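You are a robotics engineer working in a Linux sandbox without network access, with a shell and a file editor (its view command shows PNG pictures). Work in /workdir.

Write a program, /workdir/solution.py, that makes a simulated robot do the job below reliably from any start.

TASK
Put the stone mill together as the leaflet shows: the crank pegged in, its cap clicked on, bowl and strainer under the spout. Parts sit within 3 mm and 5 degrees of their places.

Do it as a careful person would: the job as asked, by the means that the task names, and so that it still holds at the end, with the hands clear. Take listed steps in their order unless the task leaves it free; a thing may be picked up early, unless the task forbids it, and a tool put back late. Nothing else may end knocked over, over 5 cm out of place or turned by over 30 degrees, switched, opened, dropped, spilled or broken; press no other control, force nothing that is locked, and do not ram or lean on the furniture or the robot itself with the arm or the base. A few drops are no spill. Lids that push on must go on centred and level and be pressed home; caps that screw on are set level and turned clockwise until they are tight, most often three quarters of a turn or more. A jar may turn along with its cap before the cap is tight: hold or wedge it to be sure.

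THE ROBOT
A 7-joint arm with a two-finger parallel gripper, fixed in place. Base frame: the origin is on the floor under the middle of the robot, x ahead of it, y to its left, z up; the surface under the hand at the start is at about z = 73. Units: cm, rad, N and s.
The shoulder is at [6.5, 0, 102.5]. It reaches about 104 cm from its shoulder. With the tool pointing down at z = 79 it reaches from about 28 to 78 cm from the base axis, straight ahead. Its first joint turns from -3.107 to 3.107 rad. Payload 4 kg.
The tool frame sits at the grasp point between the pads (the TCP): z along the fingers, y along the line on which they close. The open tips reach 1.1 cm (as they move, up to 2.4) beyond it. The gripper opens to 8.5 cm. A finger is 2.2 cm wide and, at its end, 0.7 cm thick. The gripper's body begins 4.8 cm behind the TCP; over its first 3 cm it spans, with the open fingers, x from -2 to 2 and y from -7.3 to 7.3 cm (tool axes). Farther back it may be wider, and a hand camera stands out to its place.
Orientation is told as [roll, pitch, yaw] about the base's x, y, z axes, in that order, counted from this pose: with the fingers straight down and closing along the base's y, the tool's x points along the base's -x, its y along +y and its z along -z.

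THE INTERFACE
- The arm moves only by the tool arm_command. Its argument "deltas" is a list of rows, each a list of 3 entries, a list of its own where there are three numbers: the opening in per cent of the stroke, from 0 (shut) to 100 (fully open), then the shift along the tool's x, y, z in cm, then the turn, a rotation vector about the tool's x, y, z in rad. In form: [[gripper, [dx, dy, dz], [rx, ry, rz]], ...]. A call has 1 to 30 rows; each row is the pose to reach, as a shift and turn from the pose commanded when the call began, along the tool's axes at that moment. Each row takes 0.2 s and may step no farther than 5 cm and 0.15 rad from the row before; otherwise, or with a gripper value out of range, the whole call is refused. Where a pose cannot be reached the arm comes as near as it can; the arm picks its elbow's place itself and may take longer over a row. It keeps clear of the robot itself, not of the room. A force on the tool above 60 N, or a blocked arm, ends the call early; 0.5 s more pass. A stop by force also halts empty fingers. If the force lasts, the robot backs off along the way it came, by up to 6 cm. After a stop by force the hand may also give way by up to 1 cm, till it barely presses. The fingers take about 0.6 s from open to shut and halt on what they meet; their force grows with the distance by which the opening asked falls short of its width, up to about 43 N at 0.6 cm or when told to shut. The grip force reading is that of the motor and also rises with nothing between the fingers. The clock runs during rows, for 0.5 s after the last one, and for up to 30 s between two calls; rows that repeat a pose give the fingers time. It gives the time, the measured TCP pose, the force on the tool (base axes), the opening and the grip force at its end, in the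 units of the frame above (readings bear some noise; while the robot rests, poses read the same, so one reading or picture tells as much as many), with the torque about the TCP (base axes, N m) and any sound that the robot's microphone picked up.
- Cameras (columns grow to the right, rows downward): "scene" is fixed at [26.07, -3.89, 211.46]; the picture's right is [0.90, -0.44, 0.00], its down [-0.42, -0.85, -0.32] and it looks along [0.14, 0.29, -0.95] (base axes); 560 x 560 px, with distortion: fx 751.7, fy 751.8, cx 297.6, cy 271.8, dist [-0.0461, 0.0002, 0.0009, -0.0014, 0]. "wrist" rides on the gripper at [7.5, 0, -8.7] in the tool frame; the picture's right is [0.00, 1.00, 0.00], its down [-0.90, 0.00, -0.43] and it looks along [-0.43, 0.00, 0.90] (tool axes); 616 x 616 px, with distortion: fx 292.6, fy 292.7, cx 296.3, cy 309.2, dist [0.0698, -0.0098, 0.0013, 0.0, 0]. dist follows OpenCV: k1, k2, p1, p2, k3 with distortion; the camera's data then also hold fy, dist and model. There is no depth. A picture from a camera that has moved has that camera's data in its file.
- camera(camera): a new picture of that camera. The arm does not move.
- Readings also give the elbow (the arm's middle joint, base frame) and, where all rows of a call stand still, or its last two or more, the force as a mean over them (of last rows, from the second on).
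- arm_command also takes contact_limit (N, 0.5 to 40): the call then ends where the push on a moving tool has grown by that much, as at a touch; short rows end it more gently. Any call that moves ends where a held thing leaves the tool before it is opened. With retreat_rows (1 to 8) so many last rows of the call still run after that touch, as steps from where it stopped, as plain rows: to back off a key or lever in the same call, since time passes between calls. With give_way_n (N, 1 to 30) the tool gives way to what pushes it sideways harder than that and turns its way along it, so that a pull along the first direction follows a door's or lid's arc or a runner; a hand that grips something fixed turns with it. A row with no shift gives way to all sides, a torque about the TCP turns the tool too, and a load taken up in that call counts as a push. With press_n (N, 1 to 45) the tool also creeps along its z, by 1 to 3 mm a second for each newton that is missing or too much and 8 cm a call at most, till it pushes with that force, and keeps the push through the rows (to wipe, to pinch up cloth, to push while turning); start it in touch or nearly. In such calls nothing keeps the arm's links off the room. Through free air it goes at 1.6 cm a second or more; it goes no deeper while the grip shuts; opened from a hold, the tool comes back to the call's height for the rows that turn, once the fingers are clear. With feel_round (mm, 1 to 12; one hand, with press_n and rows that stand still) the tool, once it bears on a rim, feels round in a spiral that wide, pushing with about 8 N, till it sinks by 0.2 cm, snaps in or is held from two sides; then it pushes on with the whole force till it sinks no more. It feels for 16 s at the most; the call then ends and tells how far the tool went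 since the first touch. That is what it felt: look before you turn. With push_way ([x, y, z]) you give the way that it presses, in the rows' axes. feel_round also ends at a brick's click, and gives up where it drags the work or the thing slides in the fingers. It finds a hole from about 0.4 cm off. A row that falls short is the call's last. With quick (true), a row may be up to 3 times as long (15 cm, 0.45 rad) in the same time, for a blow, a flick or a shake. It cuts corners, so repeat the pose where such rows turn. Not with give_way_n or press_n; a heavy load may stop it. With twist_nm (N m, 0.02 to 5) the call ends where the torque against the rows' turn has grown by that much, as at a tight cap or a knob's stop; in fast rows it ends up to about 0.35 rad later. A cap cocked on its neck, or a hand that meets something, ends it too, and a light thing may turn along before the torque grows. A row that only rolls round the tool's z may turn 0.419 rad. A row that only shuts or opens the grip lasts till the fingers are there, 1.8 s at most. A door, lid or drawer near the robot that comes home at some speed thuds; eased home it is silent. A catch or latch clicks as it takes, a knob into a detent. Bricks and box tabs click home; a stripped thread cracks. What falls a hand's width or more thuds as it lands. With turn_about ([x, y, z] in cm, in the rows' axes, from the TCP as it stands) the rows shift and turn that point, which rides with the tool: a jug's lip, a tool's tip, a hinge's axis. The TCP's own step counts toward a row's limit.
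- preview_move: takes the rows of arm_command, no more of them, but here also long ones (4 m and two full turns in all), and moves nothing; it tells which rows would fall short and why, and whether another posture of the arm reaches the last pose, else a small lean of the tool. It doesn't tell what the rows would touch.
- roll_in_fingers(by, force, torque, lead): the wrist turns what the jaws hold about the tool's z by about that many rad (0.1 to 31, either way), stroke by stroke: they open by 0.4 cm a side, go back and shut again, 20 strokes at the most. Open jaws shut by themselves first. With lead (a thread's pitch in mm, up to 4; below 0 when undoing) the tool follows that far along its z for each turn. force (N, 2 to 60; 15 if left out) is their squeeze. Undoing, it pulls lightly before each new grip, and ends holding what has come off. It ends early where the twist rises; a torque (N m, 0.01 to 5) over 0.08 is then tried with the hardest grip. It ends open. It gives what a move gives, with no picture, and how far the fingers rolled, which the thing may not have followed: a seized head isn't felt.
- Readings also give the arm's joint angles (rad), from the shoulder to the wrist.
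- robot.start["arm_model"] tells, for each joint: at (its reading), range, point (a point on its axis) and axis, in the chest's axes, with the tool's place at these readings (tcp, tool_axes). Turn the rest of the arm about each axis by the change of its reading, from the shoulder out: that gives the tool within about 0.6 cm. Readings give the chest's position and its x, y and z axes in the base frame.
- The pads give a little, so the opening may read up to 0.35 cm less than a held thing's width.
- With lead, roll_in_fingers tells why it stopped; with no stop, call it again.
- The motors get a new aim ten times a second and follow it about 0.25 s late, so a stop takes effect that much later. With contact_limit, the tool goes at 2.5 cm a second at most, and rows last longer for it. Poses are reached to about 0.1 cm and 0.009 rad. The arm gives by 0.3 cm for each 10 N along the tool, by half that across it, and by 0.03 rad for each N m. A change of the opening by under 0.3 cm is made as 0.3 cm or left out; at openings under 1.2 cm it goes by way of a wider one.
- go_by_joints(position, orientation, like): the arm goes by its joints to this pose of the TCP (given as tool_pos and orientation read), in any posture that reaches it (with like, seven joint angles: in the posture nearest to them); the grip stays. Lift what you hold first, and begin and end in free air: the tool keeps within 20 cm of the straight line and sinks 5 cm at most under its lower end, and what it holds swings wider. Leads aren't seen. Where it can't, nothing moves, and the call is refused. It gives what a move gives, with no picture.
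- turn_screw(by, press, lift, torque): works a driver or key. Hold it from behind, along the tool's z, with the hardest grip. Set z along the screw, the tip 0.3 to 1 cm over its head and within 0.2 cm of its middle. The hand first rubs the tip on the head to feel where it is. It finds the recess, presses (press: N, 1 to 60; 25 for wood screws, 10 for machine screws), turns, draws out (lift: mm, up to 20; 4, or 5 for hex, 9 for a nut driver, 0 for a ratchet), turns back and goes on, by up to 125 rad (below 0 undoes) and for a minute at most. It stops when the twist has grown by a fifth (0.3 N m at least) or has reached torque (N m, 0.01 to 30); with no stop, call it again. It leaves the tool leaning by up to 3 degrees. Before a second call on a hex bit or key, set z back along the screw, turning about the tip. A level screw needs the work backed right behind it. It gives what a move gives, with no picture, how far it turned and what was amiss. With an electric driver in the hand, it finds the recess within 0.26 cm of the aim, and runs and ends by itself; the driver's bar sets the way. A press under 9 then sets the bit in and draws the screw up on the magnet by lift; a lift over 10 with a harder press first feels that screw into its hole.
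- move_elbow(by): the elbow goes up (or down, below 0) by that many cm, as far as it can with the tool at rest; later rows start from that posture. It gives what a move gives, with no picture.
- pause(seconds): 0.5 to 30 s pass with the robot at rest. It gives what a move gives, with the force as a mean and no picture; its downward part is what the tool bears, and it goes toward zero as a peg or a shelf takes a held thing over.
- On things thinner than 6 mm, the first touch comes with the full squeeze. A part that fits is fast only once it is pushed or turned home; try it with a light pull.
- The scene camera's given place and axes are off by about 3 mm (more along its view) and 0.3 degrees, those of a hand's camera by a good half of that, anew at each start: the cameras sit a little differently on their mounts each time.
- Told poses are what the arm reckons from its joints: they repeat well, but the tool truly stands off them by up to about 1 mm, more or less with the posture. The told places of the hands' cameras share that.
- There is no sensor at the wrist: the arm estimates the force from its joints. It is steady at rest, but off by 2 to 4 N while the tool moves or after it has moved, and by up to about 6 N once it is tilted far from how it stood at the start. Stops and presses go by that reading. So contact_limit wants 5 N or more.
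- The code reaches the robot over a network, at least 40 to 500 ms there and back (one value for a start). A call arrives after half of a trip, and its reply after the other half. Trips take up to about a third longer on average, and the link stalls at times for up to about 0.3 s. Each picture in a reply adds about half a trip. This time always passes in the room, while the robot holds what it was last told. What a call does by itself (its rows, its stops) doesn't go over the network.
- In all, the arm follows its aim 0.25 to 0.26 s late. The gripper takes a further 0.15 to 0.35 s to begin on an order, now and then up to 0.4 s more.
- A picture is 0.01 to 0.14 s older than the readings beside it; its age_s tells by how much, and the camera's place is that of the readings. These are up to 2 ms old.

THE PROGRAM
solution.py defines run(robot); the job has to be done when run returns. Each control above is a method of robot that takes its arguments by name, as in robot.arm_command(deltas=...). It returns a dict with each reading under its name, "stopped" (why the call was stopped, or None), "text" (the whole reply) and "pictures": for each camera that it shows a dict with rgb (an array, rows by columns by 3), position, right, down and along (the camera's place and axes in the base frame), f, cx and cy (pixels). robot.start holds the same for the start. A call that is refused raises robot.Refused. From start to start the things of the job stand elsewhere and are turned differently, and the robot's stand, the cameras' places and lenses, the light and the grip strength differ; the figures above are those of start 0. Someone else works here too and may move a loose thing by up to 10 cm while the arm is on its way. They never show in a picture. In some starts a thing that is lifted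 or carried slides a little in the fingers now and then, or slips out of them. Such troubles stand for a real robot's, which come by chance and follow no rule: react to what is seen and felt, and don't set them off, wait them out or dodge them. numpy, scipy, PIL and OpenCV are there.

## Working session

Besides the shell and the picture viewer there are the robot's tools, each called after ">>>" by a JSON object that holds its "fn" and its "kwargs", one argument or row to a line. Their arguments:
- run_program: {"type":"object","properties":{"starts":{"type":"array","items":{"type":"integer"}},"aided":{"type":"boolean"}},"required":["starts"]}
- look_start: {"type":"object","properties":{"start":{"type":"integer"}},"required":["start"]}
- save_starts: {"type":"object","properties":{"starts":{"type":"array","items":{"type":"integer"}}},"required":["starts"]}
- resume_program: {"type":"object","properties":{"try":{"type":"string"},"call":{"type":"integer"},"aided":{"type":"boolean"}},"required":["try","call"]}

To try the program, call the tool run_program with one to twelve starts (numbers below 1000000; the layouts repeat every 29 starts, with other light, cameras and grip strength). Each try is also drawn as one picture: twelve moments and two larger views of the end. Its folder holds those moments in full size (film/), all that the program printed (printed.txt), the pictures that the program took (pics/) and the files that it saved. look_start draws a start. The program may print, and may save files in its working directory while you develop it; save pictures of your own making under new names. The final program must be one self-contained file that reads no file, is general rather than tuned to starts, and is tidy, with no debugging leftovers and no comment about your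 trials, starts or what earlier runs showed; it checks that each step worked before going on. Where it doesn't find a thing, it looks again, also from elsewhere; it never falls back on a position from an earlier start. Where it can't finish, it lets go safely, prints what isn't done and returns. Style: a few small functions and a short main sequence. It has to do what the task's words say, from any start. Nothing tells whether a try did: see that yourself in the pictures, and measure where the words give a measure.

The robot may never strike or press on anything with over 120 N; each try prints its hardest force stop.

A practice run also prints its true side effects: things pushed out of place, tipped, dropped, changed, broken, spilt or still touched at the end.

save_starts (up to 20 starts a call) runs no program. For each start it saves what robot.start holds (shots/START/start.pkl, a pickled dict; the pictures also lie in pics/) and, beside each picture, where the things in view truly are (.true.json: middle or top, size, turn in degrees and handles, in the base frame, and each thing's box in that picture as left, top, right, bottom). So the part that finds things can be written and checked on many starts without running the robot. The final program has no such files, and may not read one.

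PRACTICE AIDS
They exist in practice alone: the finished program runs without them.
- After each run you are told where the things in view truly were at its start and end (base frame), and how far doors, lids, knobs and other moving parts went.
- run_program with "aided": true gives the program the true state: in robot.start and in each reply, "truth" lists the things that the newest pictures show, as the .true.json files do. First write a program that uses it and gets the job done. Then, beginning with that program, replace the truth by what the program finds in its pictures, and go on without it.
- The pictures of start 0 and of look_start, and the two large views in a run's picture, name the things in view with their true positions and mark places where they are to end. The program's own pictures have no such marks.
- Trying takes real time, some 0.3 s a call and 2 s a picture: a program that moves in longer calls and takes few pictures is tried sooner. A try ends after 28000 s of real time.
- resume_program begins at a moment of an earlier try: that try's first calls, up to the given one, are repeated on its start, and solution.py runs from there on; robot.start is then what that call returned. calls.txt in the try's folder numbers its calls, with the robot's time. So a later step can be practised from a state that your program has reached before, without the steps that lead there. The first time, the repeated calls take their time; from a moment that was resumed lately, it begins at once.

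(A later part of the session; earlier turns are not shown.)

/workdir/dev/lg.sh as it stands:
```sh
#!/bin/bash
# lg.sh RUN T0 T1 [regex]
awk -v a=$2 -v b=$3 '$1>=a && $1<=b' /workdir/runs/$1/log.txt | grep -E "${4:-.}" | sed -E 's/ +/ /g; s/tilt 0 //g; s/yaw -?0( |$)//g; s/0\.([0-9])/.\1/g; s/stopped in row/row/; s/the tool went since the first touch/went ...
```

>>> {"fn": "run_program", "kwargs": {
  "starts": [146,150,151,152,153,154,155,156,157,158,159,160],
  "aided": true
}}

```text
start 146: the program ran to its end; ended at 811 s after 400 calls; force stops 0; side effects: none; picture: runs/046_start146/film.png
truly, at the start (base frame, cm): mill bed middle [49.0, 47.7, 78.9], turned -52.0 degrees; bronze bush middle [33.2, 38.7, 74.1], turned -51.0 degrees; pivot pin middle [18.2, 51.5, 75.6], turned -45.0 degrees; upper millstone middle [32.6, 69.6, 75.7], turned 122.0 degrees; crank arm middle [33.9, 27.4, 74.0], turned -82.0 degrees; locking peg middle [23.4, 58.0, 75.1], turned 165.0 degrees; crank spindle middle [24.2, 45.5, 77.7], turned -45.0 degrees; crank grip middle [54.3, 23.1, 75.5], turned 59.0 degrees; bean hopper middle [13.8, 53.5, 75.5], turned 120.0 degrees; soy milk bowl middle [68.8, 31.3, 75.1], turned -83.0 degrees; strainer middle [51.8, 11.5, 74.4], turned 132.0 degrees; spindle cap middle [48.4, 21.2, 73.7], turned -135.0 degrees
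truly, at the end (base frame, cm): mill bed middle [49.0, 47.7, 78.9], turned -52.0 degrees; upper millstone middle [45.7, 52.1, 87.5], turned -52.0 degrees; crank arm middle [41.6, 57.4, 87.9], turned -53.0 degrees; locking peg middle [43.5, 54.8, 89.4], turned 134.0 degrees; crank spindle middle [39.7, 59.9, 91.1], turned -28.0 degrees; crank grip middle [39.7, 59.9, 91.8], turned 122.0 degrees; bean hopper middle [47.3, 50.0, 91.3], turned 76.0 degrees; soy milk bowl middle [54.6, 40.4, 76.6], turned -71.0 degrees; strainer middle [55.5, 39.2, 78.2], turned -52.0 degrees; spindle cap middle [39.6, 59.9, 95.2], turned -58.0 degrees; peg block middle [23.0, 46.6, 74.2], turned -45.0 degrees; red cake box lid flap middle [12.0, 56.7, 73.2], turned to -0.1 degrees (shut 90.0, open 0.0); red cake box left lid wing middle [13.9, 69.6, 73.2], turned to -0.0 degrees (shut 90.0, open 0.0); red cake box lid middle [6.4, 64.5, 73.2], turned to 0.0 degrees (shut 90.0, open 0.0); mill leaflet middle [71.3, 63.9, 86.3], turned -48.0 degrees
truly, parts that move: red cake box lid flap turns from 90 (shut) to 0 (open) degrees: -0 at the start, -0.1 to -0 on the way, -0.1 at the end; red cake box left lid wing turns from 90 (shut) to 0 (open) degrees: 0 at the start, 0 to 0 on the way, -0 at the end; red cake box lid turns from 90 (shut) to 0 (open) degrees: 0 at the start, 0 to 0 on the way, 0 at the end; red cake box left back ear turns from 90 (shut) to 0 (open) degrees: 0 at the start, 0 to 0 on the way, 0 at the end; red cake box right lid wing turns from 90 (shut) to 0 (open) degrees: 0 at the start, 0 to 0 on the way, -0 at the end
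321 peg: these have been moved: hopper
810 The mill is put together.

start 150: the program ran to its end; ended at 868 s after 428 calls; force stops 0; side effects: none; picture: runs/046_start150/film.png
truly, at the start (base frame, cm): mill bed middle [60.4, 32.0, 78.9], turned -137.0 degrees; bronze bush middle [31.9, 40.2, 74.1], turned 12.0 degrees; pivot pin middle [25.4, 38.1, 75.6], turned -44.0 degrees; upper millstone middle [39.7, 48.2, 75.7], turned -85.0 degrees; crank arm middle [41.7, 19.9, 74.0], turned -108.0 degrees; locking peg middle [31.7, 56.1, 75.1], turned 167.0 degrees; crank spindle middle [31.5, 32.3, 77.7], turned -44.0 degrees; crank grip middle [46.6, 38.0, 75.5], turned -153.0 degrees; bean hopper middle [23.4, 27.4, 75.3], turned 26.0 degrees; soy milk bowl middle [73.7, 18.4, 75.1], turned 125.0 degrees; strainer middle [54.3, 3.0, 74.4], turned -15.0 degrees; spindle cap middle [67.8, 12.2, 73.7], turned 42.0 degrees
truly, at the end (base frame, cm): mill bed middle [60.4, 32.0, 78.9], turned -137.0 degrees; upper millstone middle [64.4, 35.7, 87.5], turned -137.0 degrees; crank arm middle [69.5, 40.3, 87.9], turned -138.0 degrees; locking peg middle [67.1, 38.2, 89.4], turned 143.0 degrees; crank grip middle [71.8, 42.5, 91.8], turned -107.0 degrees; bean hopper middle [62.5, 33.9, 91.3], turned -11.0 degrees; soy milk bowl middle [53.8, 25.7, 76.6], turned 112.0 degrees; strainer middle [52.7, 24.7, 78.2], turned -137.0 degrees; spindle cap middle [71.8, 42.5, 95.2], turned 61.0 degrees; peg block middle [30.5, 33.2, 74.2], turned -43.0 degrees; red cake box lid flap middle [24.0, 47.1, 73.1], turned to 0.0 degrees (shut 90.0, open 0.0); mill leaflet middle [79.3, 51.0, 86.3], turned -45.0 degrees; red cake box left lid wing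 middle [23.9, 60.1, 73.1], turned to 0.0 degrees (shut 90.0, open 0.0); red cake box lid middle [17.2, 53.9, 73.1], turned to 0.0 degrees (shut 90.0, open 0.0)
truly, parts that move: red cake box lid flap turns from 90 (shut) to 0 (open) degrees: 0 at the start, 0 to 0 on the way, 0 at the end; red cake box right lid wing turns from 90 (shut) to 0 (open) degrees: 0 at the start, 0 to 0 on the way, 0 at the end; red cake box lid turns from 90 (shut) to 0 (open) degrees: 0 at the start, 0 to 0 on the way, 0 at the end; red cake box left lid wing turns from 90 (shut) to 0 (open) degrees: 0 at the start, 0 to 0 on the way, 0 at the end
440 grip: it is not where it was
867 The mill is put together.

start 151: the program ran to its end; ended at 1377 s after 715 calls; force stops 0; side effects: none; picture: runs/046_start151/film.png
truly, at the start (base frame, cm): mill bed middle [61.6, 30.8, 78.9], turned -44.0 degrees; bronze bush middle [37.9, 19.9, 74.1], turned 60.0 degrees; pivot pin middle [22.2, 41.4, 75.6], turned -45.0 degrees; upper millstone middle [43.8, 53.5, 75.7], turned -44.0 degrees; crank arm middle [45.9, 43.3, 74.0], turned 46.0 degrees; locking peg middle [35.9, 45.7, 75.1], turned 155.0 degrees; crank spindle middle [28.2, 35.4, 77.7], turned -45.0 degrees; crank grip middle [48.5, 22.2, 75.5], turned -84.0 degrees; bean hopper middle [39.7, 27.3, 75.3], turned 100.0 degrees; soy milk bowl middle [80.8, 14.6, 75.1], turned -88.0 degrees; strainer middle [57.7, 1.4, 74.4], turned 7.0 degrees; spindle cap middle [59.0, 15.4, 73.7], turned -113.0 degrees
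truly, at the end (base frame, cm): mill bed middle [61.6, 30.8, 78.9], turned -44.0 degrees; upper millstone middle [57.5, 34.8, 87.5], turned -43.0 degrees; crank arm middle [52.7, 39.4, 87.9], turned -44.0 degrees; locking peg middle [55.0, 37.2, 89.4], turned 138.0 degrees; crank grip middle [50.5, 41.6, 91.8], turned -49.0 degrees; bean hopper middle [59.4, 32.9, 91.3], turned -53.0 degrees; soy milk bowl middle [68.1, 24.5, 76.6], turned 11.0 degrees; strainer middle [69.2, 23.5, 78.2], turned -44.0 degrees; spindle cap middle [50.4, 41.7, 95.2], turned -78.0 degrees; peg block middle [27.2, 36.4, 74.2], turned -45.0 degrees; mill leaflet middle [65.0, 61.4, 86.3], turned -47.0 degrees; red cake box lid flap middle [20.5, 50.6, 73.1], turned to 0.0 degrees (shut 90.0, open 0.0)
truly, parts that move: red cake box lid flap turns from 90 (shut) to 0 (open) degrees: 0 at the start, 0 to 0 on the way, 0 at the end; red cake box right lid wing turns from 90 (shut) to 0 (open) degrees: 0 at the start, 0 to 0 on the way, 0 at the end; red cake box lid turns from 90 (shut) to 0 (open) degrees: 0 at the start, 0 to 0 on the way, 0 at the end; red cake box left lid wing turns from 90 (shut) to 0 (open) degrees: 0 at the start, 0 to 0 on the way, 0 at the end
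66 bush: the fingers met something
117 bush: it slipped out of the fingers
231 stone: it slipped out of the fingers
331 stone: the fingers met something
473 stone: the fingers met something
530 stone: the fingers met something
584 stone: the fingers met something
640 stone: the fingers met something
697 stone: the fingers met something
753 stone: the fingers met something
837 crank: it is not where it was
1376 The mill is put together.

start 152: the program ran to its end; ended at 852 s after 388 calls; force stops 0; side effects: none; picture: runs/046_start152/film.png
truly, at the start (base frame, cm): mill bed middle [55.6, 35.7, 78.9], turned -63.0 degrees; bronze bush middle [41.4, 19.1, 74.1], turned -52.0 degrees; pivot pin middle [21.1, 42.1, 75.6], turned -39.0 degrees; upper millstone middle [40.3, 60.0, 75.7], turned -17.0 degrees; crank arm middle [34.2, 25.8, 74.0], turned 53.0 degrees; locking peg middle [33.8, 46.2, 75.1], turned 19.0 degrees; crank spindle middle [27.6, 36.9, 77.7], turned -39.0 degrees; crank grip middle [17.5, 31.4, 75.5], turned 121.0 degrees; bean hopper middle [6.6, 45.6, 75.6], turned -60.0 degrees; soy milk bowl middle [72.4, 8.0, 75.1], turned 138.0 degrees; strainer middle [50.7, 9.1, 74.4], turned 76.0 degrees; spindle cap middle [64.6, 15.7, 73.7], turned -101.0 degrees; peg block middle [26.5, 37.7, 74.2], turned -39.0 degrees; red cake box lid flap middle [12.8, 47.3, 73.2], turned to 0.0 degrees (shut 90.0, open 0.0)
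truly, at the end (base frame, cm): mill bed middle [55.6, 35.7, 78.9], turned -63.0 degrees; upper millstone middle [53.1, 40.7, 87.5], turned -64.0 degrees; crank arm middle [50.1, 46.7, 87.9], turned -64.0 degrees; locking peg middle [51.6, 43.8, 89.4], turned -6.0 degrees; crank grip middle [48.8, 49.4, 91.8], turned 71.0 degrees; bean hopper middle [54.3, 38.2, 91.3], turned -116.0 degrees; soy milk bowl middle [59.8, 27.5, 76.6], turned -126.0 degrees; strainer middle [60.4, 26.1, 78.2], turned -63.0 degrees; spindle cap middle [48.7, 49.5, 95.2], turned -77.0 degrees; peg block middle [26.4, 37.7, 74.2], turned -39.0 degrees; red cake box lid flap middle [12.8, 47.3, 73.2], turned to -0.0 degrees (shut 90.0, open 0.0); mill leaflet middle [76.5, 50.6, 86.3], turned -46.0 degrees; red cake box left lid wing middle [16.5, 59.7, 73.2], turned to 0.0 degrees (shut 90.0, open 0.0)
truly, parts that move: red cake box lid flap turns from 90 (shut) to 0 (open) degrees: 0 at the start, 0 to 0 on the way, -0 at the end; red cake box lid turns from 90 (shut) to 0 (open) degrees: -0 at the start, -0 to -0 on the way, 0 at the end; red cake box right lid wing turns from 90 (shut) to 0 (open) degrees: 0 at the start, 0 to 0 on the way, 0 at the end; red cake box left lid wing turns from 90 (shut) to 0 (open) degrees: 0 at the start, 0 to 0 on the way, 0 at the end
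851 The mill is put together.

start 153: the program ran to its end; ended at 726 s after 374 calls; force stops 0; side effects: none; picture: runs/046_start153/film.png
truly, at the start (base frame, cm): mill bed middle [50.3, 8.0, 78.9], turned -90.0 degrees; bronze bush middle [33.6, -0.8, 74.1], turned -6.0 degrees; pivot pin middle [33.9, 33.4, 75.6], turned -81.0 degrees; upper millstone middle [47.5, 30.6, 75.7], turned 72.0 degrees; crank arm middle [30.3, -12.4, 74.0], turned 169.0 degrees; locking peg middle [59.3, 32.2, 75.1], turned 64.0 degrees; crank spindle middle [35.2, 25.1, 77.7], turned -81.0 degrees; crank grip middle [51.7, -12.2, 75.5], turned -7.0 degrees; bean hopper middle [31.5, 10.1, 75.3], turned 21.0 degrees; soy milk bowl middle [65.4, -19.6, 75.1], turned -17.0 degrees; strainer middle [33.3, -24.9, 74.4], turned -83.0 degrees; spindle cap middle [49.2, -16.6, 73.7], turned 67.0 degrees
truly, at the end (base frame, cm): mill bed middle [50.3, 8.0, 78.9], turned -90.0 degrees; upper millstone middle [50.3, 13.5, 87.5], turned -90.0 degrees; crank arm middle [50.4, 20.3, 87.9], turned -91.0 degrees; locking peg middle [50.3, 17.0, 89.4], turned 34.0 degrees; crank spindle middle [50.5, 23.3, 91.1], turned -92.0 degrees; crank grip middle [50.5, 23.4, 91.8], turned 98.0 degrees; bean hopper middle [50.3, 10.9, 91.3], turned -22.0 degrees; soy milk bowl middle [50.4, -1.2, 76.6], turned 17.0 degrees; strainer middle [50.4, -2.7, 78.2], turned -90.0 degrees; spindle cap middle [50.5, 23.4, 95.2], turned 108.0 degrees; peg block middle [34.9, 26.5, 74.2], turned -81.0 degrees; red cake box lid flap middle [40.3, 41.3, 73.1], turned to 0.0 degrees (shut 90.0, open 0.0); mill leaflet middle [75.9, 17.5, 86.3], turned -86.0 degrees
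truly, parts that move: red cake box lid flap turns from 90 (shut) to 0 (open) degrees: 0 at the start, 0 to 0 on the way, 0 at the end; red cake box left lid wing turns from 90 (shut) to 0 (open) degrees: 0 at the start, 0 to 0 on the way, 0 at the end; red cake box lid turns from 90 (shut) to 0 (open) degrees: 0 at the start, 0 to 0 on the way, 0 at the end; red cake box right lid wing turns from 90 (shut) to 0 (open) degrees: 0 at the start, 0 to 0 on the way, 0 at the end
162 stone: it slipped out of the fingers
725 The mill is put together.

start 154: the program ran to its end; ended at 813 s after 391 calls; force stops 0; side effects: none; picture: runs/046_start154/film.png
truly, at the start (base frame, cm): mill bed middle [49.8, 48.8, 78.9], turned -43.0 degrees; bronze bush middle [29.6, 34.1, 74.1], turned 48.0 degrees; pivot pin middle [18.2, 51.5, 75.6], turned -45.0 degrees; upper millstone middle [33.1, 70.6, 75.7], turned 3.0 degrees; crank arm middle [47.8, 27.5, 74.0], turned -57.0 degrees; locking peg middle [27.5, 61.0, 75.1], turned -85.0 degrees; crank spindle middle [24.2, 45.5, 77.7], turned -45.0 degrees; crank grip middle [45.4, 17.3, 75.5], turned -169.0 degrees; bean hopper middle [10.7, 49.5, 75.3], turned -145.0 degrees; soy milk bowl middle [66.4, 30.1, 75.1], turned -163.0 degrees; strainer middle [60.9, 10.1, 74.4], turned 38.0 degrees; spindle cap middle [58.0, 25.3, 73.7], turned -161.0 degrees; peg block middle [23.2, 46.5, 74.2], turned -45.0 degrees
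truly, at the end (base frame, cm): mill bed middle [49.8, 48.8, 78.9], turned -43.0 degrees; upper millstone middle [45.7, 52.6, 87.5], turned -42.0 degrees; crank arm middle [40.7, 57.2, 87.9], turned -44.0 degrees; locking peg middle [43.1, 55.0, 89.4], turned -105.0 degrees; crank grip middle [38.5, 59.3, 91.8], turned -105.0 degrees; bean hopper middle [47.8, 50.7, 91.3], turned -173.0 degrees; soy milk bowl middle [56.4, 42.6, 76.6], turned -152.0 degrees; strainer middle [57.6, 41.5, 78.2], turned -43.0 degrees; spindle cap middle [38.4, 59.4, 95.2], turned -115.0 degrees; peg block middle [23.2, 46.5, 74.2], turned -45.0 degrees; red cake box lid flap middle [16.9, 61.2, 73.1], turned to 0.0 degrees (shut 90.0, open 0.0); mill leaflet middle [64.3, 69.3, 86.3], turned -52.0 degrees; red cake box lid middle [10.1, 68.1, 73.1], turned to 0.0 degrees (shut 90.0, open 0.0); red cake box left lid wing middle [16.8, 74.3, 73.1], turned to 0.0 degrees (shut 90.0, open 0.0); red cake box right lid wing middle [3.9, 61.4, 73.1], turned to 0.0 degrees (shut 90.0, open 0.0)
truly, parts that move: red cake box lid flap turns from 90 (shut) to 0 (open) degrees: 0 at the start, 0 to 0 on the way, 0 at the end; red cake box lid turns from 90 (shut) to 0 (open) degrees: 0 at the start, 0 to 0 on the way, 0 at the end; red cake box left lid wing turns from 90 (shut) to 0 (open) degrees: 0 at the start, 0 to 0 on the way, 0 at the end; red cake box right lid wing turns from 90 (shut) to 0 (open) degrees: 0 at the start, 0 to 0 on the way, 0 at the end
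97 pin: these have been moved: block
812 The mill is put together.

start 155: the program ran to its end; ended at 921 s after 468 calls; force stops 0; side effects: none; picture: runs/046_start155/film.png
truly, at the start (base frame, cm): mill bed middle [58.6, 31.7, 78.9], turned -51.0 degrees; bronze bush middle [16.3, 36.1, 74.1], turned 169.0 degrees; pivot pin middle [25.3, 37.3, 75.6], turned -45.0 degrees; upper millstone middle [40.7, 52.0, 75.7], turned 20.0 degrees; crank arm middle [49.4, 15.6, 74.0], turned -96.0 degrees; locking peg middle [37.6, 41.1, 75.1], turned 89.0 degrees; crank spindle middle [31.3, 31.4, 77.7], turned -45.0 degrees; crank grip middle [74.4, 3.0, 75.5], turned 136.0 degrees; bean hopper middle [32.5, 19.4, 75.3], turned 162.0 degrees; soy milk bowl middle [68.2, 9.1, 75.1], turned -42.0 degrees; strainer middle [62.0, -2.2, 74.4], turned 46.0 degrees; spindle cap middle [44.2, 24.3, 73.7], turned -135.0 degrees; red cake box right lid wing middle [11.0, 47.3, 73.1], turned to 0.0 degrees (shut 90.0, open 0.0); red cake box lid flap middle [24.0, 47.1, 73.1], turned to 0.0 degrees (shut 90.0, open 0.0); red cake box lid middle [17.2, 53.9, 73.1], turned to 0.0 degrees (shut 90.0, open 0.0); peg block middle [30.3, 32.4, 74.2], turned -45.0 degrees
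truly, at the end (base frame, cm): mill bed middle [58.7, 31.7, 78.9], turned -51.0 degrees; upper millstone middle [55.2, 36.0, 87.5], turned -51.0 degrees; crank arm middle [51.0, 41.2, 87.9], turned -52.0 degrees; locking peg middle [53.0, 38.7, 89.4], turned 74.0 degrees; crank grip middle [49.1, 43.7, 91.8], turned 73.0 degrees; bean hopper middle [56.9, 34.0, 91.3], turned 156.0 degrees; soy milk bowl middle [64.4, 24.6, 76.6], turned -17.0 degrees; strainer middle [65.4, 23.4, 78.2], turned -52.0 degrees; spindle cap middle [49.0, 43.7, 95.2], turned -6.0 degrees; peg block middle [30.2, 32.3, 74.2], turned -45.0 degrees; red cake box lid flap middle [24.0, 47.1, 73.1], turned to 0.0 degrees (shut 90.0, open 0.0); mill leaflet middle [75.3, 50.6, 86.3], turned -51.0 degrees; red cake box lid middle [17.2, 53.9, 73.1], turned to 0.0 degrees (shut 90.0, open 0.0); red cake box left lid wing middle [23.9, 60.1, 73.1], turned to 0.0 degrees (shut 90.0, open 0.0)
truly, parts that move: red cake box right lid wing turns from 90 (shut) to 0 (open) degrees: 0 at the start, 0 to 0 on the way, 0 at the end; red cake box lid flap turns from 90 (shut) to 0 (open) degrees: 0 at the start, 0 to 0 on the way, 0 at the end; red cake box lid turns from 90 (shut) to 0 (open) degrees: 0 at the start, 0 to 0 on the way, 0 at the end; red cake box left lid wing turns from 90 (shut) to 0 (open) degrees: 0 at the start, 0 to 0 on the way, 0 at the end
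113 pin: it slipped out of the fingers
263 pin: it slipped out of the fingers
921 The mill is put together.

start 156: the program ran to its end; ended at 699 s after 378 calls; force stops 0; side effects: none; picture: runs/046_start156/film.png
truly, at the start (base frame, cm): mill bed middle [50.6, 45.7, 78.9], turned -35.0 degrees; bronze bush middle [33.7, 36.3, 74.1], turned -29.0 degrees; pivot pin middle [18.2, 51.5, 75.6], turned -45.0 degrees; upper millstone middle [29.3, 59.9, 75.7], turned -135.0 degrees; crank arm middle [9.6, 49.9, 74.0], turned -63.0 degrees; locking peg middle [23.9, 36.6, 75.1], turned 131.0 degrees; crank spindle middle [24.2, 45.5, 77.7], turned -45.0 degrees; crank grip middle [37.1, 31.1, 75.5], turned 77.0 degrees; bean hopper middle [11.7, 59.3, 75.6], turned -38.0 degrees; soy milk bowl middle [74.1, 22.4, 75.1], turned -8.0 degrees; strainer middle [57.2, 15.6, 74.4], turned -138.0 degrees; spindle cap middle [24.8, 53.4, 73.7], turned 135.0 degrees; peg block middle [23.2, 46.5, 74.2], turned -45.0 degrees; red cake box lid flap middle [14.9, 63.3, 73.1], turned to 0.0 degrees (shut 90.0, open 0.0)
truly, at the end (base frame, cm): mill bed middle [50.6, 45.7, 78.9], turned -35.0 degrees; upper millstone middle [46.0, 49.0, 87.5], turned -34.0 degrees; crank arm middle [40.5, 52.7, 87.9], turned -35.0 degrees; locking peg middle [43.1, 50.9, 89.4], turned 121.0 degrees; crank grip middle [37.9, 54.6, 91.8], turned 111.0 degrees; bean hopper middle [48.2, 47.4, 91.3], turned -77.0 degrees; soy milk bowl middle [58.2, 40.6, 76.6], turned 102.0 degrees; strainer middle [59.4, 39.8, 78.2], turned -35.0 degrees; spindle cap middle [37.9, 54.6, 95.2], turned 135.0 degrees; peg block middle [23.1, 46.5, 74.2], turned -45.0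 degrees; red cake box lid flap middle [14.9, 63.3, 73.2], turned to -0.0 degrees (shut 90.0, open 0.0); mill leaflet middle [73.2, 59.9, 86.3], turned -46.0 degrees
truly, parts that move: red cake box lid flap turns from 90 (shut) to 0 (open) degrees: 0 at the start, 0 to 0 on the way, -0 at the end; red cake box right lid wing turns from 90 (shut) to 0 (open) degrees: 0 at the start, 0 to 0 on the way, 0 at the end; red cake box lid turns from 90 (shut) to 0 (open) degrees: -0 at the start, -0 to -0 on the way, 0 at the end; red cake box left lid wing turns from 90 (shut) to 0 (open) degrees: 0 at the start, 0 to 0 on the way, 0 at the end
96 pin: these have been moved: block
560 bowl: it is not where it was
698 The mill is put together.

start 157: the program ran to its end; ended at 675 s after 377 calls; force stops 0; side effects: none; picture: runs/046_start157/film.png
truly, at the start (base frame, cm): mill bed middle [46.6, 38.5, 78.9], turned 47.0 degrees; bronze bush middle [49.3, 3.9, 74.1], turned -126.0 degrees; pivot pin middle [15.2, 34.9, 75.6], turned -31.0 degrees; upper millstone middle [33.5, 54.1, 75.7], turned -105.0 degrees; crank arm middle [31.0, 14.4, 74.0], turned 127.0 degrees; locking peg middle [19.8, 21.7, 75.1], turned -140.0 degrees; crank spindle middle [22.4, 30.6, 77.7], turned -31.0 degrees; crank grip middle [37.7, 19.1, 75.5], turned 116.0 degrees; bean hopper middle [46.7, 12.6, 75.3], turned 4.0 degrees; soy milk bowl middle [60.9, 26.8, 75.1], turned -29.0 degrees; strainer middle [65.9, 4.5, 74.4], turned -102.0 degrees; spindle cap middle [74.9, 26.2, 73.7], turned 179.0 degrees; peg block middle [21.2, 31.4, 74.2], turned -31.0 degrees; red cake box lid flap middle [17.0, 47.1, 73.1], turned to 0.0 degrees (shut 90.0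, open 0.0); red cake box lid middle [10.2, 53.9, 73.1], turned to 0.0 degrees (shut 90.0, open 0.0); red cake box left lid wing middle [16.8, 60.1, 73.1], turned to 0.0 degrees (shut 90.0, open 0.0)
truly, at the end (base frame, cm): mill bed middle [46.6, 38.5, 78.9], turned 47.0 degrees; upper millstone middle [42.9, 34.5, 87.5], turned 48.0 degrees; crank arm middle [38.4, 29.5, 87.9], turned 48.0 degrees; locking peg middle [40.5, 31.9, 89.4], turned -153.0 degrees; crank spindle middle [36.3, 27.2, 91.1], turned -36.0 degrees; crank grip middle [36.3, 27.2, 91.8], turned -78.0 degrees; bean hopper middle [44.6, 36.5, 91.3], turned 19.0 degrees; soy milk bowl middle [52.8, 45.3, 76.6], turned 64.0 degrees; strainer middle [53.8, 46.4, 78.2], turned 47.0 degrees; spindle cap middle [36.2, 27.2, 95.2], turned -148.0 degrees; peg block middle [21.2, 31.4, 74.2], turned -31.0 degrees; red cake box lid flap middle [17.0, 47.1, 73.1], turned to 0.0 degrees (shut 90.0, open 0.0); red cake box lid middle [10.2, 53.9, 73.1], turned to 0.0 degrees (shut 90.0, open 0.0); red cake box left lid wing middle [16.8, 60.1, 73.1], turned to 0.0 degrees (shut 90.0, open 0.0); red cake box right lid wing middle [3.9, 47.3, 73.1], turned to 0.0 degrees (shut 90.0, open 0.0)
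truly, parts that move: red cake box lid flap turns from 90 (shut) to 0 (open) degrees: 0 at the start, 0 to 0 on the way, 0 at the end; red cake box lid turns from 90 (shut) to 0 (open) degrees: 0 at the start, 0 to 0 on the way, 0 at the end; red cake box left lid wing turns from 90 (shut) to 0 (open) degrees: 0 at the start, 0 to 0 on the way, 0 at the end; red cake box right lid wing turns from 90 (shut) to 0 (open) degrees: 0 at the start, 0 to 0 on the way, 0 at the end
561 strainer: it slipped out of the fingers
674 The mill is put together.

start 158: the program ran to its end; ended at 640 s after 338 calls; force stops 0; side effects: none; picture: runs/046_start158/film.png
truly, at the start (base frame, cm): mill bed middle [55.3, 29.9, 78.9], turned -49.0 degrees; bronze bush middle [38.1, 21.0, 74.1], turned -6.0 degrees; pivot pin middle [21.1, 33.5, 75.6], turned -43.0 degrees; upper millstone middle [43.6, 52.9, 75.7], turned -102.0 degrees; crank arm middle [41.8, 16.7, 74.0], turned -145.0 degrees; locking peg middle [28.5, 43.8, 75.1], turned -101.0 degrees; crank spindle middle [27.2, 27.7, 77.7], turned -43.0 degrees; crank grip middle [14.0, 30.9, 75.5], turned -155.0 degrees; bean hopper middle [30.2, 18.3, 75.3], turned 73.0 degrees; soy milk bowl middle [71.3, 2.5, 75.1], turned -41.0 degrees; strainer middle [52.0, 1.1, 74.4], turned 66.0 degrees; spindle cap middle [30.2, 35.1, 73.7], turned 73.0 degrees; red cake box right lid wing middle [7.5, 43.7, 73.1], turned to 0.0 degrees (shut 90.0, open 0.0); red cake box lid flap middle [20.5, 43.6, 73.1], turned to 0.0 degrees (shut 90.0, open 0.0); red cake box lid middle [13.7, 50.4, 73.1], turned to 0.0 degrees (shut 90.0, open 0.0); peg block middle [26.2, 28.7, 74.2], turned -43.0 degrees
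truly, at the end (base frame, cm): mill bed middle [55.3, 29.9, 78.9], turned -49.0 degrees; upper millstone middle [51.6, 34.1, 87.5], turned -48.0 degrees; crank arm middle [47.2, 39.2, 87.9], turned -50.0 degrees; locking peg middle [49.3, 36.7, 89.4], turned -121.0 degrees; crank grip middle [45.2, 41.5, 91.8], turned -139.0 degrees; bean hopper middle [53.5, 32.1, 91.3], turned 72.0 degrees; soy milk bowl middle [61.4, 23.0, 76.6], turned 32.0 degrees; strainer middle [62.4, 21.8, 78.2], turned -48.0 degrees; spindle cap middle [45.2, 41.6, 95.2], turned 58.0 degrees; peg block middle [26.2, 28.7, 74.2], turned -43.0 degrees; red cake box lid flap middle [20.5, 43.6, 73.1], turned to 0.0 degrees (shut 90.0, open 0.0); mill leaflet middle [76.8, 42.0, 86.3], turned -37.0 degrees; red cake box lid middle [13.7, 50.4, 73.1], turned to 0.0 degrees (shut 90.0, open 0.0); red cake box left lid wing middle [20.3, 56.6, 73.1], turned to 0.0 degrees (shut 90.0, open 0.0); red cake box right lid wing middle [7.5, 43.7, 73.1], turned to 0.0 degrees (shut 90.0, open 0.0)
truly, parts that move: red cake box right lid wing turns from 90 (shut) to 0 (open) degrees: 0 at the start, 0 to 0 on the way, 0 at the end; red cake box lid flap turns from 90 (shut) to 0 (open) degrees: 0 at the start, 0 to 0 on the way, 0 at the end; red cake box lid turns from 90 (shut) to 0 (open) degrees: 0 at the start, 0 to 0 on the way, 0 at the end; red cake box left lid wing turns from 90 (shut) to 0 (open) degrees: 0 at the start, 0 to 0 on the way, 0 at the end
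640 The mill is put together.

start 159: the program ran to its end; ended at 749 s after 371 calls; force stops 0; side effects: none; picture: runs/046_start159/film.png
truly, at the start (base frame, cm): mill bed middle [49.1, 37.8, 78.9], turned -43.0 degrees; bronze bush middle [42.2, 22.3, 74.1], turned 178.0 degrees; pivot pin middle [26.6, 35.7, 75.6], turned -42.0 degrees; upper millstone middle [31.5, 56.1, 75.7], turned -121.0 degrees; crank arm middle [41.2, 12.2, 74.0], turned -100.0 degrees; locking peg middle [25.1, 27.8, 75.1], turned 166.0 degrees; crank spindle middle [32.8, 30.1, 77.7], turned -42.0 degrees; crank grip middle [44.6, 0.8, 75.5], turned 46.0 degrees; bean hopper middle [22.1, 21.1, 75.3], turned -148.0 degrees; soy milk bowl middle [71.0, 5.6, 75.1], turned -52.0 degrees; strainer middle [55.7, -0.6, 74.4], turned 58.0 degrees; spindle cap middle [18.3, 33.6, 73.7], turned -137.0 degrees; peg block middle [31.8, 31.0, 74.2], turned -42.0 degrees; red cake box lid flap middle [17.0, 47.1, 73.1], turned to 0.0 degrees (shut 90.0, open 0.0); red cake box lid middle [10.2, 53.9, 73.1], turned to 0.0 degrees (shut 90.0, open 0.0); red cake box right lid wing middle [3.9, 47.3, 73.1], turned to 0.0 degrees (shut 90.0, open 0.0)
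truly, at the end (base frame, cm): mill bed middle [49.1, 37.8, 78.9], turned -43.0 degrees; upper millstone middle [45.1, 41.6, 87.5], turned -43.0 degrees; crank arm middle [40.2, 46.2, 87.9], turned -44.0 degrees; locking peg middle [42.6, 44.0, 89.4], turned 164.0 degrees; crank grip middle [38.1, 48.4, 91.8], turned 77.0 degrees; bean hopper middle [47.1, 39.7, 91.3], turned -156.0 degrees; soy milk bowl middle [55.9, 31.6, 76.6], turned 58.0 degrees; strainer middle [57.0, 30.6, 78.2], turned -43.0 degrees; spindle cap middle [38.0, 48.4, 95.2], turned -144.0 degrees; peg block middle [31.8, 31.0, 74.2], turned -42.0 degrees; red cake box lid flap middle [17.0, 47.1, 73.1], turned to 0.0 degrees (shut 90.0, open 0.0); red cake box lid middle [10.2, 53.9, 73.1], turned to 0.0 degrees (shut 90.0, open 0.0); red cake box left lid wing middle [16.8, 60.1, 73.1], turned to 0.0 degrees (shut 90.0, open 0.0); red cake box right lid wing middle [3.9, 47.3, 73.1], turned to 0.0 degrees (shut 90.0, open 0.0); yellow mooncake middle [22.6, 69.7, 74.9], turned 6.0 degrees
truly, parts that move: red cake box lid flap turns from 90 (shut) to 0 (open) degrees: 0 at the start, 0 to 0 on the way, 0 at the end; red cake box lid turns from 90 (shut) to 0 (open) degrees: 0 at the start, 0 to 0 on the way, 0 at the end; red cake box right lid wing turns from 90 (shut) to 0 (open) degrees: 0 at the start, 0 to 0 on the way, 0 at the end; red cake box left lid wing turns from 90 (shut) to 0 (open) degrees: 0 at the start, 0 to 0 on the way, 0 at the end
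748 The mill is put together.

start 160: the program ran to its end; ended at 676 s after 382 calls; force stops 0; side effects: none; picture: runs/046_start160/film.png
truly, at the start (base frame, cm): mill bed middle [48.8, 37.9, 78.9], turned -51.0 degrees; bronze bush middle [16.8, 35.4, 74.1], turned 137.0 degrees; pivot pin middle [21.7, 42.8, 75.6], turned -49.0 degrees; upper millstone middle [36.7, 64.7, 75.7], turned 168.0 degrees; crank arm middle [35.2, 24.7, 74.0], turned -176.0 degrees; locking peg middle [27.8, 45.4, 75.1], turned -46.0 degrees; crank spindle middle [27.2, 36.4, 77.7], turned -49.0 degrees; crank grip middle [40.6, 12.9, 75.5], turned 121.0 degrees; bean hopper middle [5.6, 47.3, 75.6], turned 165.0 degrees; soy milk bowl middle [72.2, 17.4, 75.1], turned -65.0 degrees; strainer middle [61.1, 8.0, 74.4], turned -48.0 degrees; spindle cap middle [31.4, 52.8, 73.7], turned 57.0 degrees; peg block middle [26.3, 37.5, 74.2], turned -49.0 degrees
truly, at the end (base frame, cm): mill bed middle [48.8, 37.9, 78.9], turned -51.0 degrees; upper millstone middle [45.3, 42.2, 87.5], turned -52.0 degrees; crank arm middle [41.2, 47.5, 87.9], turned -52.0 degrees; locking peg middle [43.2, 45.0, 89.4], turned -57.0 degrees; crank spindle middle [39.3, 49.8, 91.1], turned -48.0 degrees; crank grip middle [39.3, 49.9, 91.8], turned -146.0 degrees; bean hopper middle [47.0, 40.0, 91.3], turned 123.0 degrees; soy milk bowl middle [54.6, 30.7, 76.6], turned 11.0 degrees; strainer middle [55.5, 29.6, 78.2], turned -51.0 degrees; spindle cap middle [39.3, 49.9, 95.2], turned -2.0 degrees; peg block middle [26.2, 37.4, 74.2], turned -49.0 degrees; red cake box lid flap middle [9.5, 50.7, 73.1], turned to -0.0 degrees (shut 90.0, open 0.0)
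truly, parts that move: red cake box lid flap turns from 90 (shut) to 0 (open) degrees: -0 at the start, -0 to -0 on the way, -0 at the end; red cake box left lid wing turns from 90 (shut) to 0 (open) degrees: 0 at the start, 0 to 0 on the way, 0 at the end; red cake box lid turns from 90 (shut) to 0 (open) degrees: -0 at the start, -0 to -0 on the way, 0 at the end; red cake box right lid wing turns from 90 (shut) to 0 (open) degrees: 0 at the start, 0 to 0 on the way, 0 at the end
130 stone: it is not where it was
676 The mill is put together.
```

```bash
cd /workdir; W=200 dev/lg.sh 046_start151 0 560 | grep -v "mill bed"
```

```text
 9 swing [ .21 .26 .56 1.54 -.14 1.38 -2.79] [ .48 -.24 .01 2.12 -.01 .83 .02]
 31 plan bush .02 lean 0 w 2.00 target None shift None q [ .74 .29 -.07 1.58 .04 .84 -.04]
 60 hover bush (37.80 19.93 72.98 yaw 36.2 tilt .3) .90 moved .15 err [-.09 .02 -.02] tilt 0
 64 ! ['row 7: contact'] F [-2. .2 1.8] z 77.5 w 3.63
 66 ## bush: the fingers met something
 79 detect bush (37.80 2.02 72.98 yaw -.1 tilt .4) .92 err [-.1 .11 -.02] tilt 0
 79 in_place bush .02 misfit [-.34 .2 0. ] err [19.47 14.83 1.06] bed s.66 err [-.09 .16 -.02] 
 79 stock: lost [('hopper', 'err [7.6 1.28 .44] tilt 66')]
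 92 detect hopper (34.15 26.40 73.98 yaw -175.5 tilt 65.4) .96 err [-.05 .16 .03] tilt 66
 92 plan bush .02 lean 0 w 2.00 target None shift None q [ .69 -.22 -.13 2.36 -.09 .57 .12]
 107 hover bush (37.81 19.89 72.95 yaw 29.9 tilt .4) .87 moved .14 err [-.08 -.02 -.05] tilt 0
 114 took bush w 2.01 short -.02
 117 ! ['row 4: the held thing left the tool'] F [-.9 .4 -.1] z 82.6 w .00
 117 ## bush: it slipped out of the fingers
 131 detect bush (39.03 2.28 72.98 yaw -.0 tilt .7) .87 err [-.07 .17 -.02] tilt 0
 131 in_place bush .02 misfit [-.4 .04 0. ] err [18.41 14.62 1.01] bed s.71 err [-.12 .13 -0. ] 
 131 plan bush .03 lean 1 w 2.00 target None shift None q [ .55 -.25 -.14 2.37 -.1 .59 .13]
 144 hover bush (39.00 2.13 72.94 yaw 37.3 tilt .1) .90 moved .16 err [-.09 .03 -.06] tilt 0
 150 took bush w 1.95 short .08
 156 held bush s1.00 slid [-.03 0. -.04] [-0. -.2 -0. ] misfit [3.41 .13 .01] err [-.02 0. -.08] tilt 0
 158 held bush s1.00 slid [ 0. -.01 -.01] [ 0. .1 -0. ] misfit [1.97 .1 0. ] err [-.09 -.05 -0. ] tilt 0
 165 held bush s1.00 slid [-0. -0. -.01] [ 0. -0. 0.] misfit [-.06 .03 0. ] err [-.12 .01 -.05] tilt 0
 165 pushed bush True left -.07 F [-1.8 -.5 5. ]
 170 in_place bush .89 misfit [-.24 .11 0. ] err [-.13 -.08 -.22] bed s.85 err [-.04 .1 -0. ] 
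 170 plan pin .01 lean 0 w 1.00 target None shift None q [ .57 .85 -.05 .96 .04 1.33 .02]
 180 hover pin (22.20 41.44 73.42 yaw 7.9 tilt .3) .71 moved .09 err [.01 .03 .02] tilt 0
 188 took pin w .99 short .01
 195 held pin s1.00 slid [.03 .01 .08] [-.1 -.3 -0. ] misfit [4.11 .09 0. ] err [ 0. -.01 .07] tilt 0
 197 held pin s1.00 slid [-.01 -0. .03] [-0. -.1 -0. ] misfit [2.77 .03 0. ] err [.01 .02 .05] tilt 0
 204 held pin s1.00 slid [-.01 -.04 .02] [ .1 .2 -0. ] misfit [.02 .05 .01] err [0. .08 .04] tilt 1
 204 pushed pin True left .04 F [-1.7 -.2 5. ]
 210 in_place pin .71 misfit [-.23 .14 0. ] err [-.1 .03 -.22] bed s.89 err [-.07 .12 -.01] | bush s.98 err [-.07 .07 .01] tilt 0
 210 plan stone .02 lean 0 w 7.20 target None shift None q [ .54 .84 -.1 .95 .07 1.35 .09]
 219 hover stone (43.79 53.53 72.99 yaw -44.5 tilt .3) .94 moved .17 err [-.01 .02 -.01] yaw -1
 227 took stone w 7.16 short .06
 231 ! ['row 11: the held thing left the tool'] F [-1.3 1.2 .2] z 88.0 w 2.17
 231 ## stone: it slipped out of the fingers
 245 detect stone (47.16 5.03 73.23 yaw -44.9 tilt .2) .60 err [-.15 .42 -.77] tilt 12 yaw -2
 245 in_place stone .09 misfit [-.23 .08 .01] err [ 1.29 -14.91 1.54] tilt 12 yaw -2 bed s.86 err [-.11 .13 -.04] 
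 275 detect stone (47.17 5.04 73.22 yaw -42.5 tilt .2) .60 err [-.14 .44 -.78] tilt 12 
 275 in_place stone .11 misfit [-.14 .04 .01] err [ 1.23 -14.87 1.66] tilt 12 yaw -1 bed s.82 err [-.12 .15 -.01] 
 300 in_place pin .73 misfit [-.13 .11 0. ] err [-.02 .16 -.1 ] bed s.90 err [-.1 .14 .01] | bush s.98 err [-.1 .07 .03] tilt 0
 300 reviewed; to do ['stone', 'crank', 'peg'] set()
 300 plan stone .02 lean 0 w 7.20 target None shift None q [ .65 .25 .02 1.87 -0. .59 .01]
 311 hover stone (47.13 49.98 73.28 yaw -43.6 tilt .3) .32 moved .17 err [-.16 .39 -.72] tilt 12 yaw -1
 311 detect stone (47.07 49.87 73.35 yaw -51.3 tilt .4) .32 err [-.21 .28 -.65] tilt 12 yaw -8
 318 ! ['row 8: contact'] F [-.1 2.1 1.7] z 8.0 w 8.53
 321 ! ['row 7: contact'] F [-1. 1.1 3.4] z 8.0 w 8.56
 324 ! ['row 8: contact'] F [-.3 1.6 2.9] z 79.9 w 8.53
 327 ! ['row 6: contact'] F [-1.5 1.2 2.1] z 8.6 w 8.56
 330 ! ['row 7: contact'] F [-.4 .5 2.6] z 8.0 w 8.53
 331 ## stone: the fingers met something
 345 detect stone (47.18 49.70 73.20 yaw -47.1 tilt .2) .60 err [-.13 .4 -.7 ] tilt 12 yaw -2
 345 in_place stone .09 misfit [-.16 .04 .03] err [ 1.26 -14.59 1.7 ] tilt 12 yaw 2 bed s.86 err [-.12 .13 -.05] 
 375 detect stone (47.27 49.71 73.18 yaw -36.8 tilt .2) .36 err [-.03 .42 -.72] tilt 12 yaw 8
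 375 in_place stone .11 misfit [-.12 .04 .02] err [ 1.24 -14.56 1.77] tilt 12 yaw 2 bed s.81 err [-.11 .16 -.03] 
 410 detect stone (47.20 49.70 73.22 yaw -45.4 tilt .2) .67 err [-.11 .4 -.68] tilt 12 
 410 in_place stone .12 misfit [-.13 .02 .02] err [ 1.23 -14.55 1.77] tilt 12 yaw 2 bed s.82 err [-.11 .16 -.01] 
 444 in_place pin .73 misfit [-.18 .12 0. ] err [-.01 .15 -.15] bed s.91 err [-.1 .13 .01] | bush s1.00 err [-.11 .05 .03] tilt 0
 444 reviewed; to do ['stone', 'crank', 'peg'] set()
 444 plan stone .02 lean 0 w 7.20 target None shift None q [ .84 .25 .25 1.88 -.13 .58 .12]
 455 hover stone (47.19 49.59 73.34 yaw -47.8 tilt .1) .32 moved .34 err [-.12 .3 -.56] tilt 12 yaw -3
 455 detect stone (47.15 49.55 73.34 yaw -52.9 tilt .3) .31 err [-.15 .26 -.56] tilt 12 yaw -8
 461 ! ['row 5: contact'] F [-1.4 -.2 2.3] z 81.0 w 8.53
 463 ! ['row 5: contact'] F [-.4 -.6 .6] z 8.9 w 8.53
 466 ! ['row 5: contact'] F [-1.4 1. 1.5] z 8.9 w 8.56
 469 ! ['row 7: contact'] F [-1.3 .9 .9] z 8.0 w 8.53
 472 ! ['row 7: contact'] F [-1.7 1.9 -.2] z 8.1 w 8.53
 473 ## stone: the fingers met something
 486 detect stone (47.24 49.30 73.23 yaw -46.8 tilt .1) .63 err [-.16 .4 -.67] tilt 12 yaw -1
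 486 in_place stone .09 misfit [-.21 .07 .06] err [ 1.17 -14.22 1.67] tilt 12 yaw -2 bed s.85 err [-.12 .14 -.04] 
 505 in_place pin .72 misfit [-.24 .11 .01] err [-.01 .16 -.19] bed s.89 err [-.11 .14 .03] | bush s.97 err [-.12 .06 .05] tilt 0
 505 reviewed; to do ['stone', 'crank', 'peg'] set()
 505 plan stone .02 lean 0 w 7.20 target None shift None q [ .82 .25 .24 1.87 -.14 .59 .13]
 514 hover stone (47.23 49.20 73.39 yaw -51.9 tilt .1) .32 moved .57 err [-.18 .3 -.51] tilt 12 yaw -6
 514 detect stone (47.18 49.14 73.37 yaw -53.3 tilt .4) .33 err [-.21 .25 -.53] tilt 12 yaw -7
 519 ! ['row 6: contact'] F [-.8 .7 2.1] z 81.0 w 8.53
 521 ! ['row 5: contact'] F [-1.2 -.4 2. ] z 81.0 w 8.53
 524 ! ['row 5: contact'] F [-1.3 -1.5 2.5] z 81.0 w 8.53
 526 ! ['row 5: contact'] F [-1. -.1 1.9] z 81.0 w 8.56
 529 ! ['row 5: contact'] F [-1.1 -.3 2. ] z 81.0 w 8.53
 530 ## stone: the fingers met something
 543 detect stone (47.25 49.34 73.26 yaw -47.3 tilt .2) .66 err [-.16 .34 -.64] tilt 12 yaw -1
 543 in_place stone .10 misfit [-.16 .02 .19] err [ 1.15 -14.27 1.72] tilt 12 yaw -9 bed s.85 err [-.11 .13 -.03] 
 558 in_place pin .70 misfit [-.14 .13 0. ] err [-.02 .17 -.11] bed s.91 err [-.11 .13 .01] | bush s.98 err [-.13 .06 .03] tilt 0
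 558 reviewed; to do ['stone', 'crank', 'peg'] set()
 558 plan stone .02 lean 0 w 7.20 target None shift None q [ .8 .25 .2 1.89 -.11 .57 .11]
```

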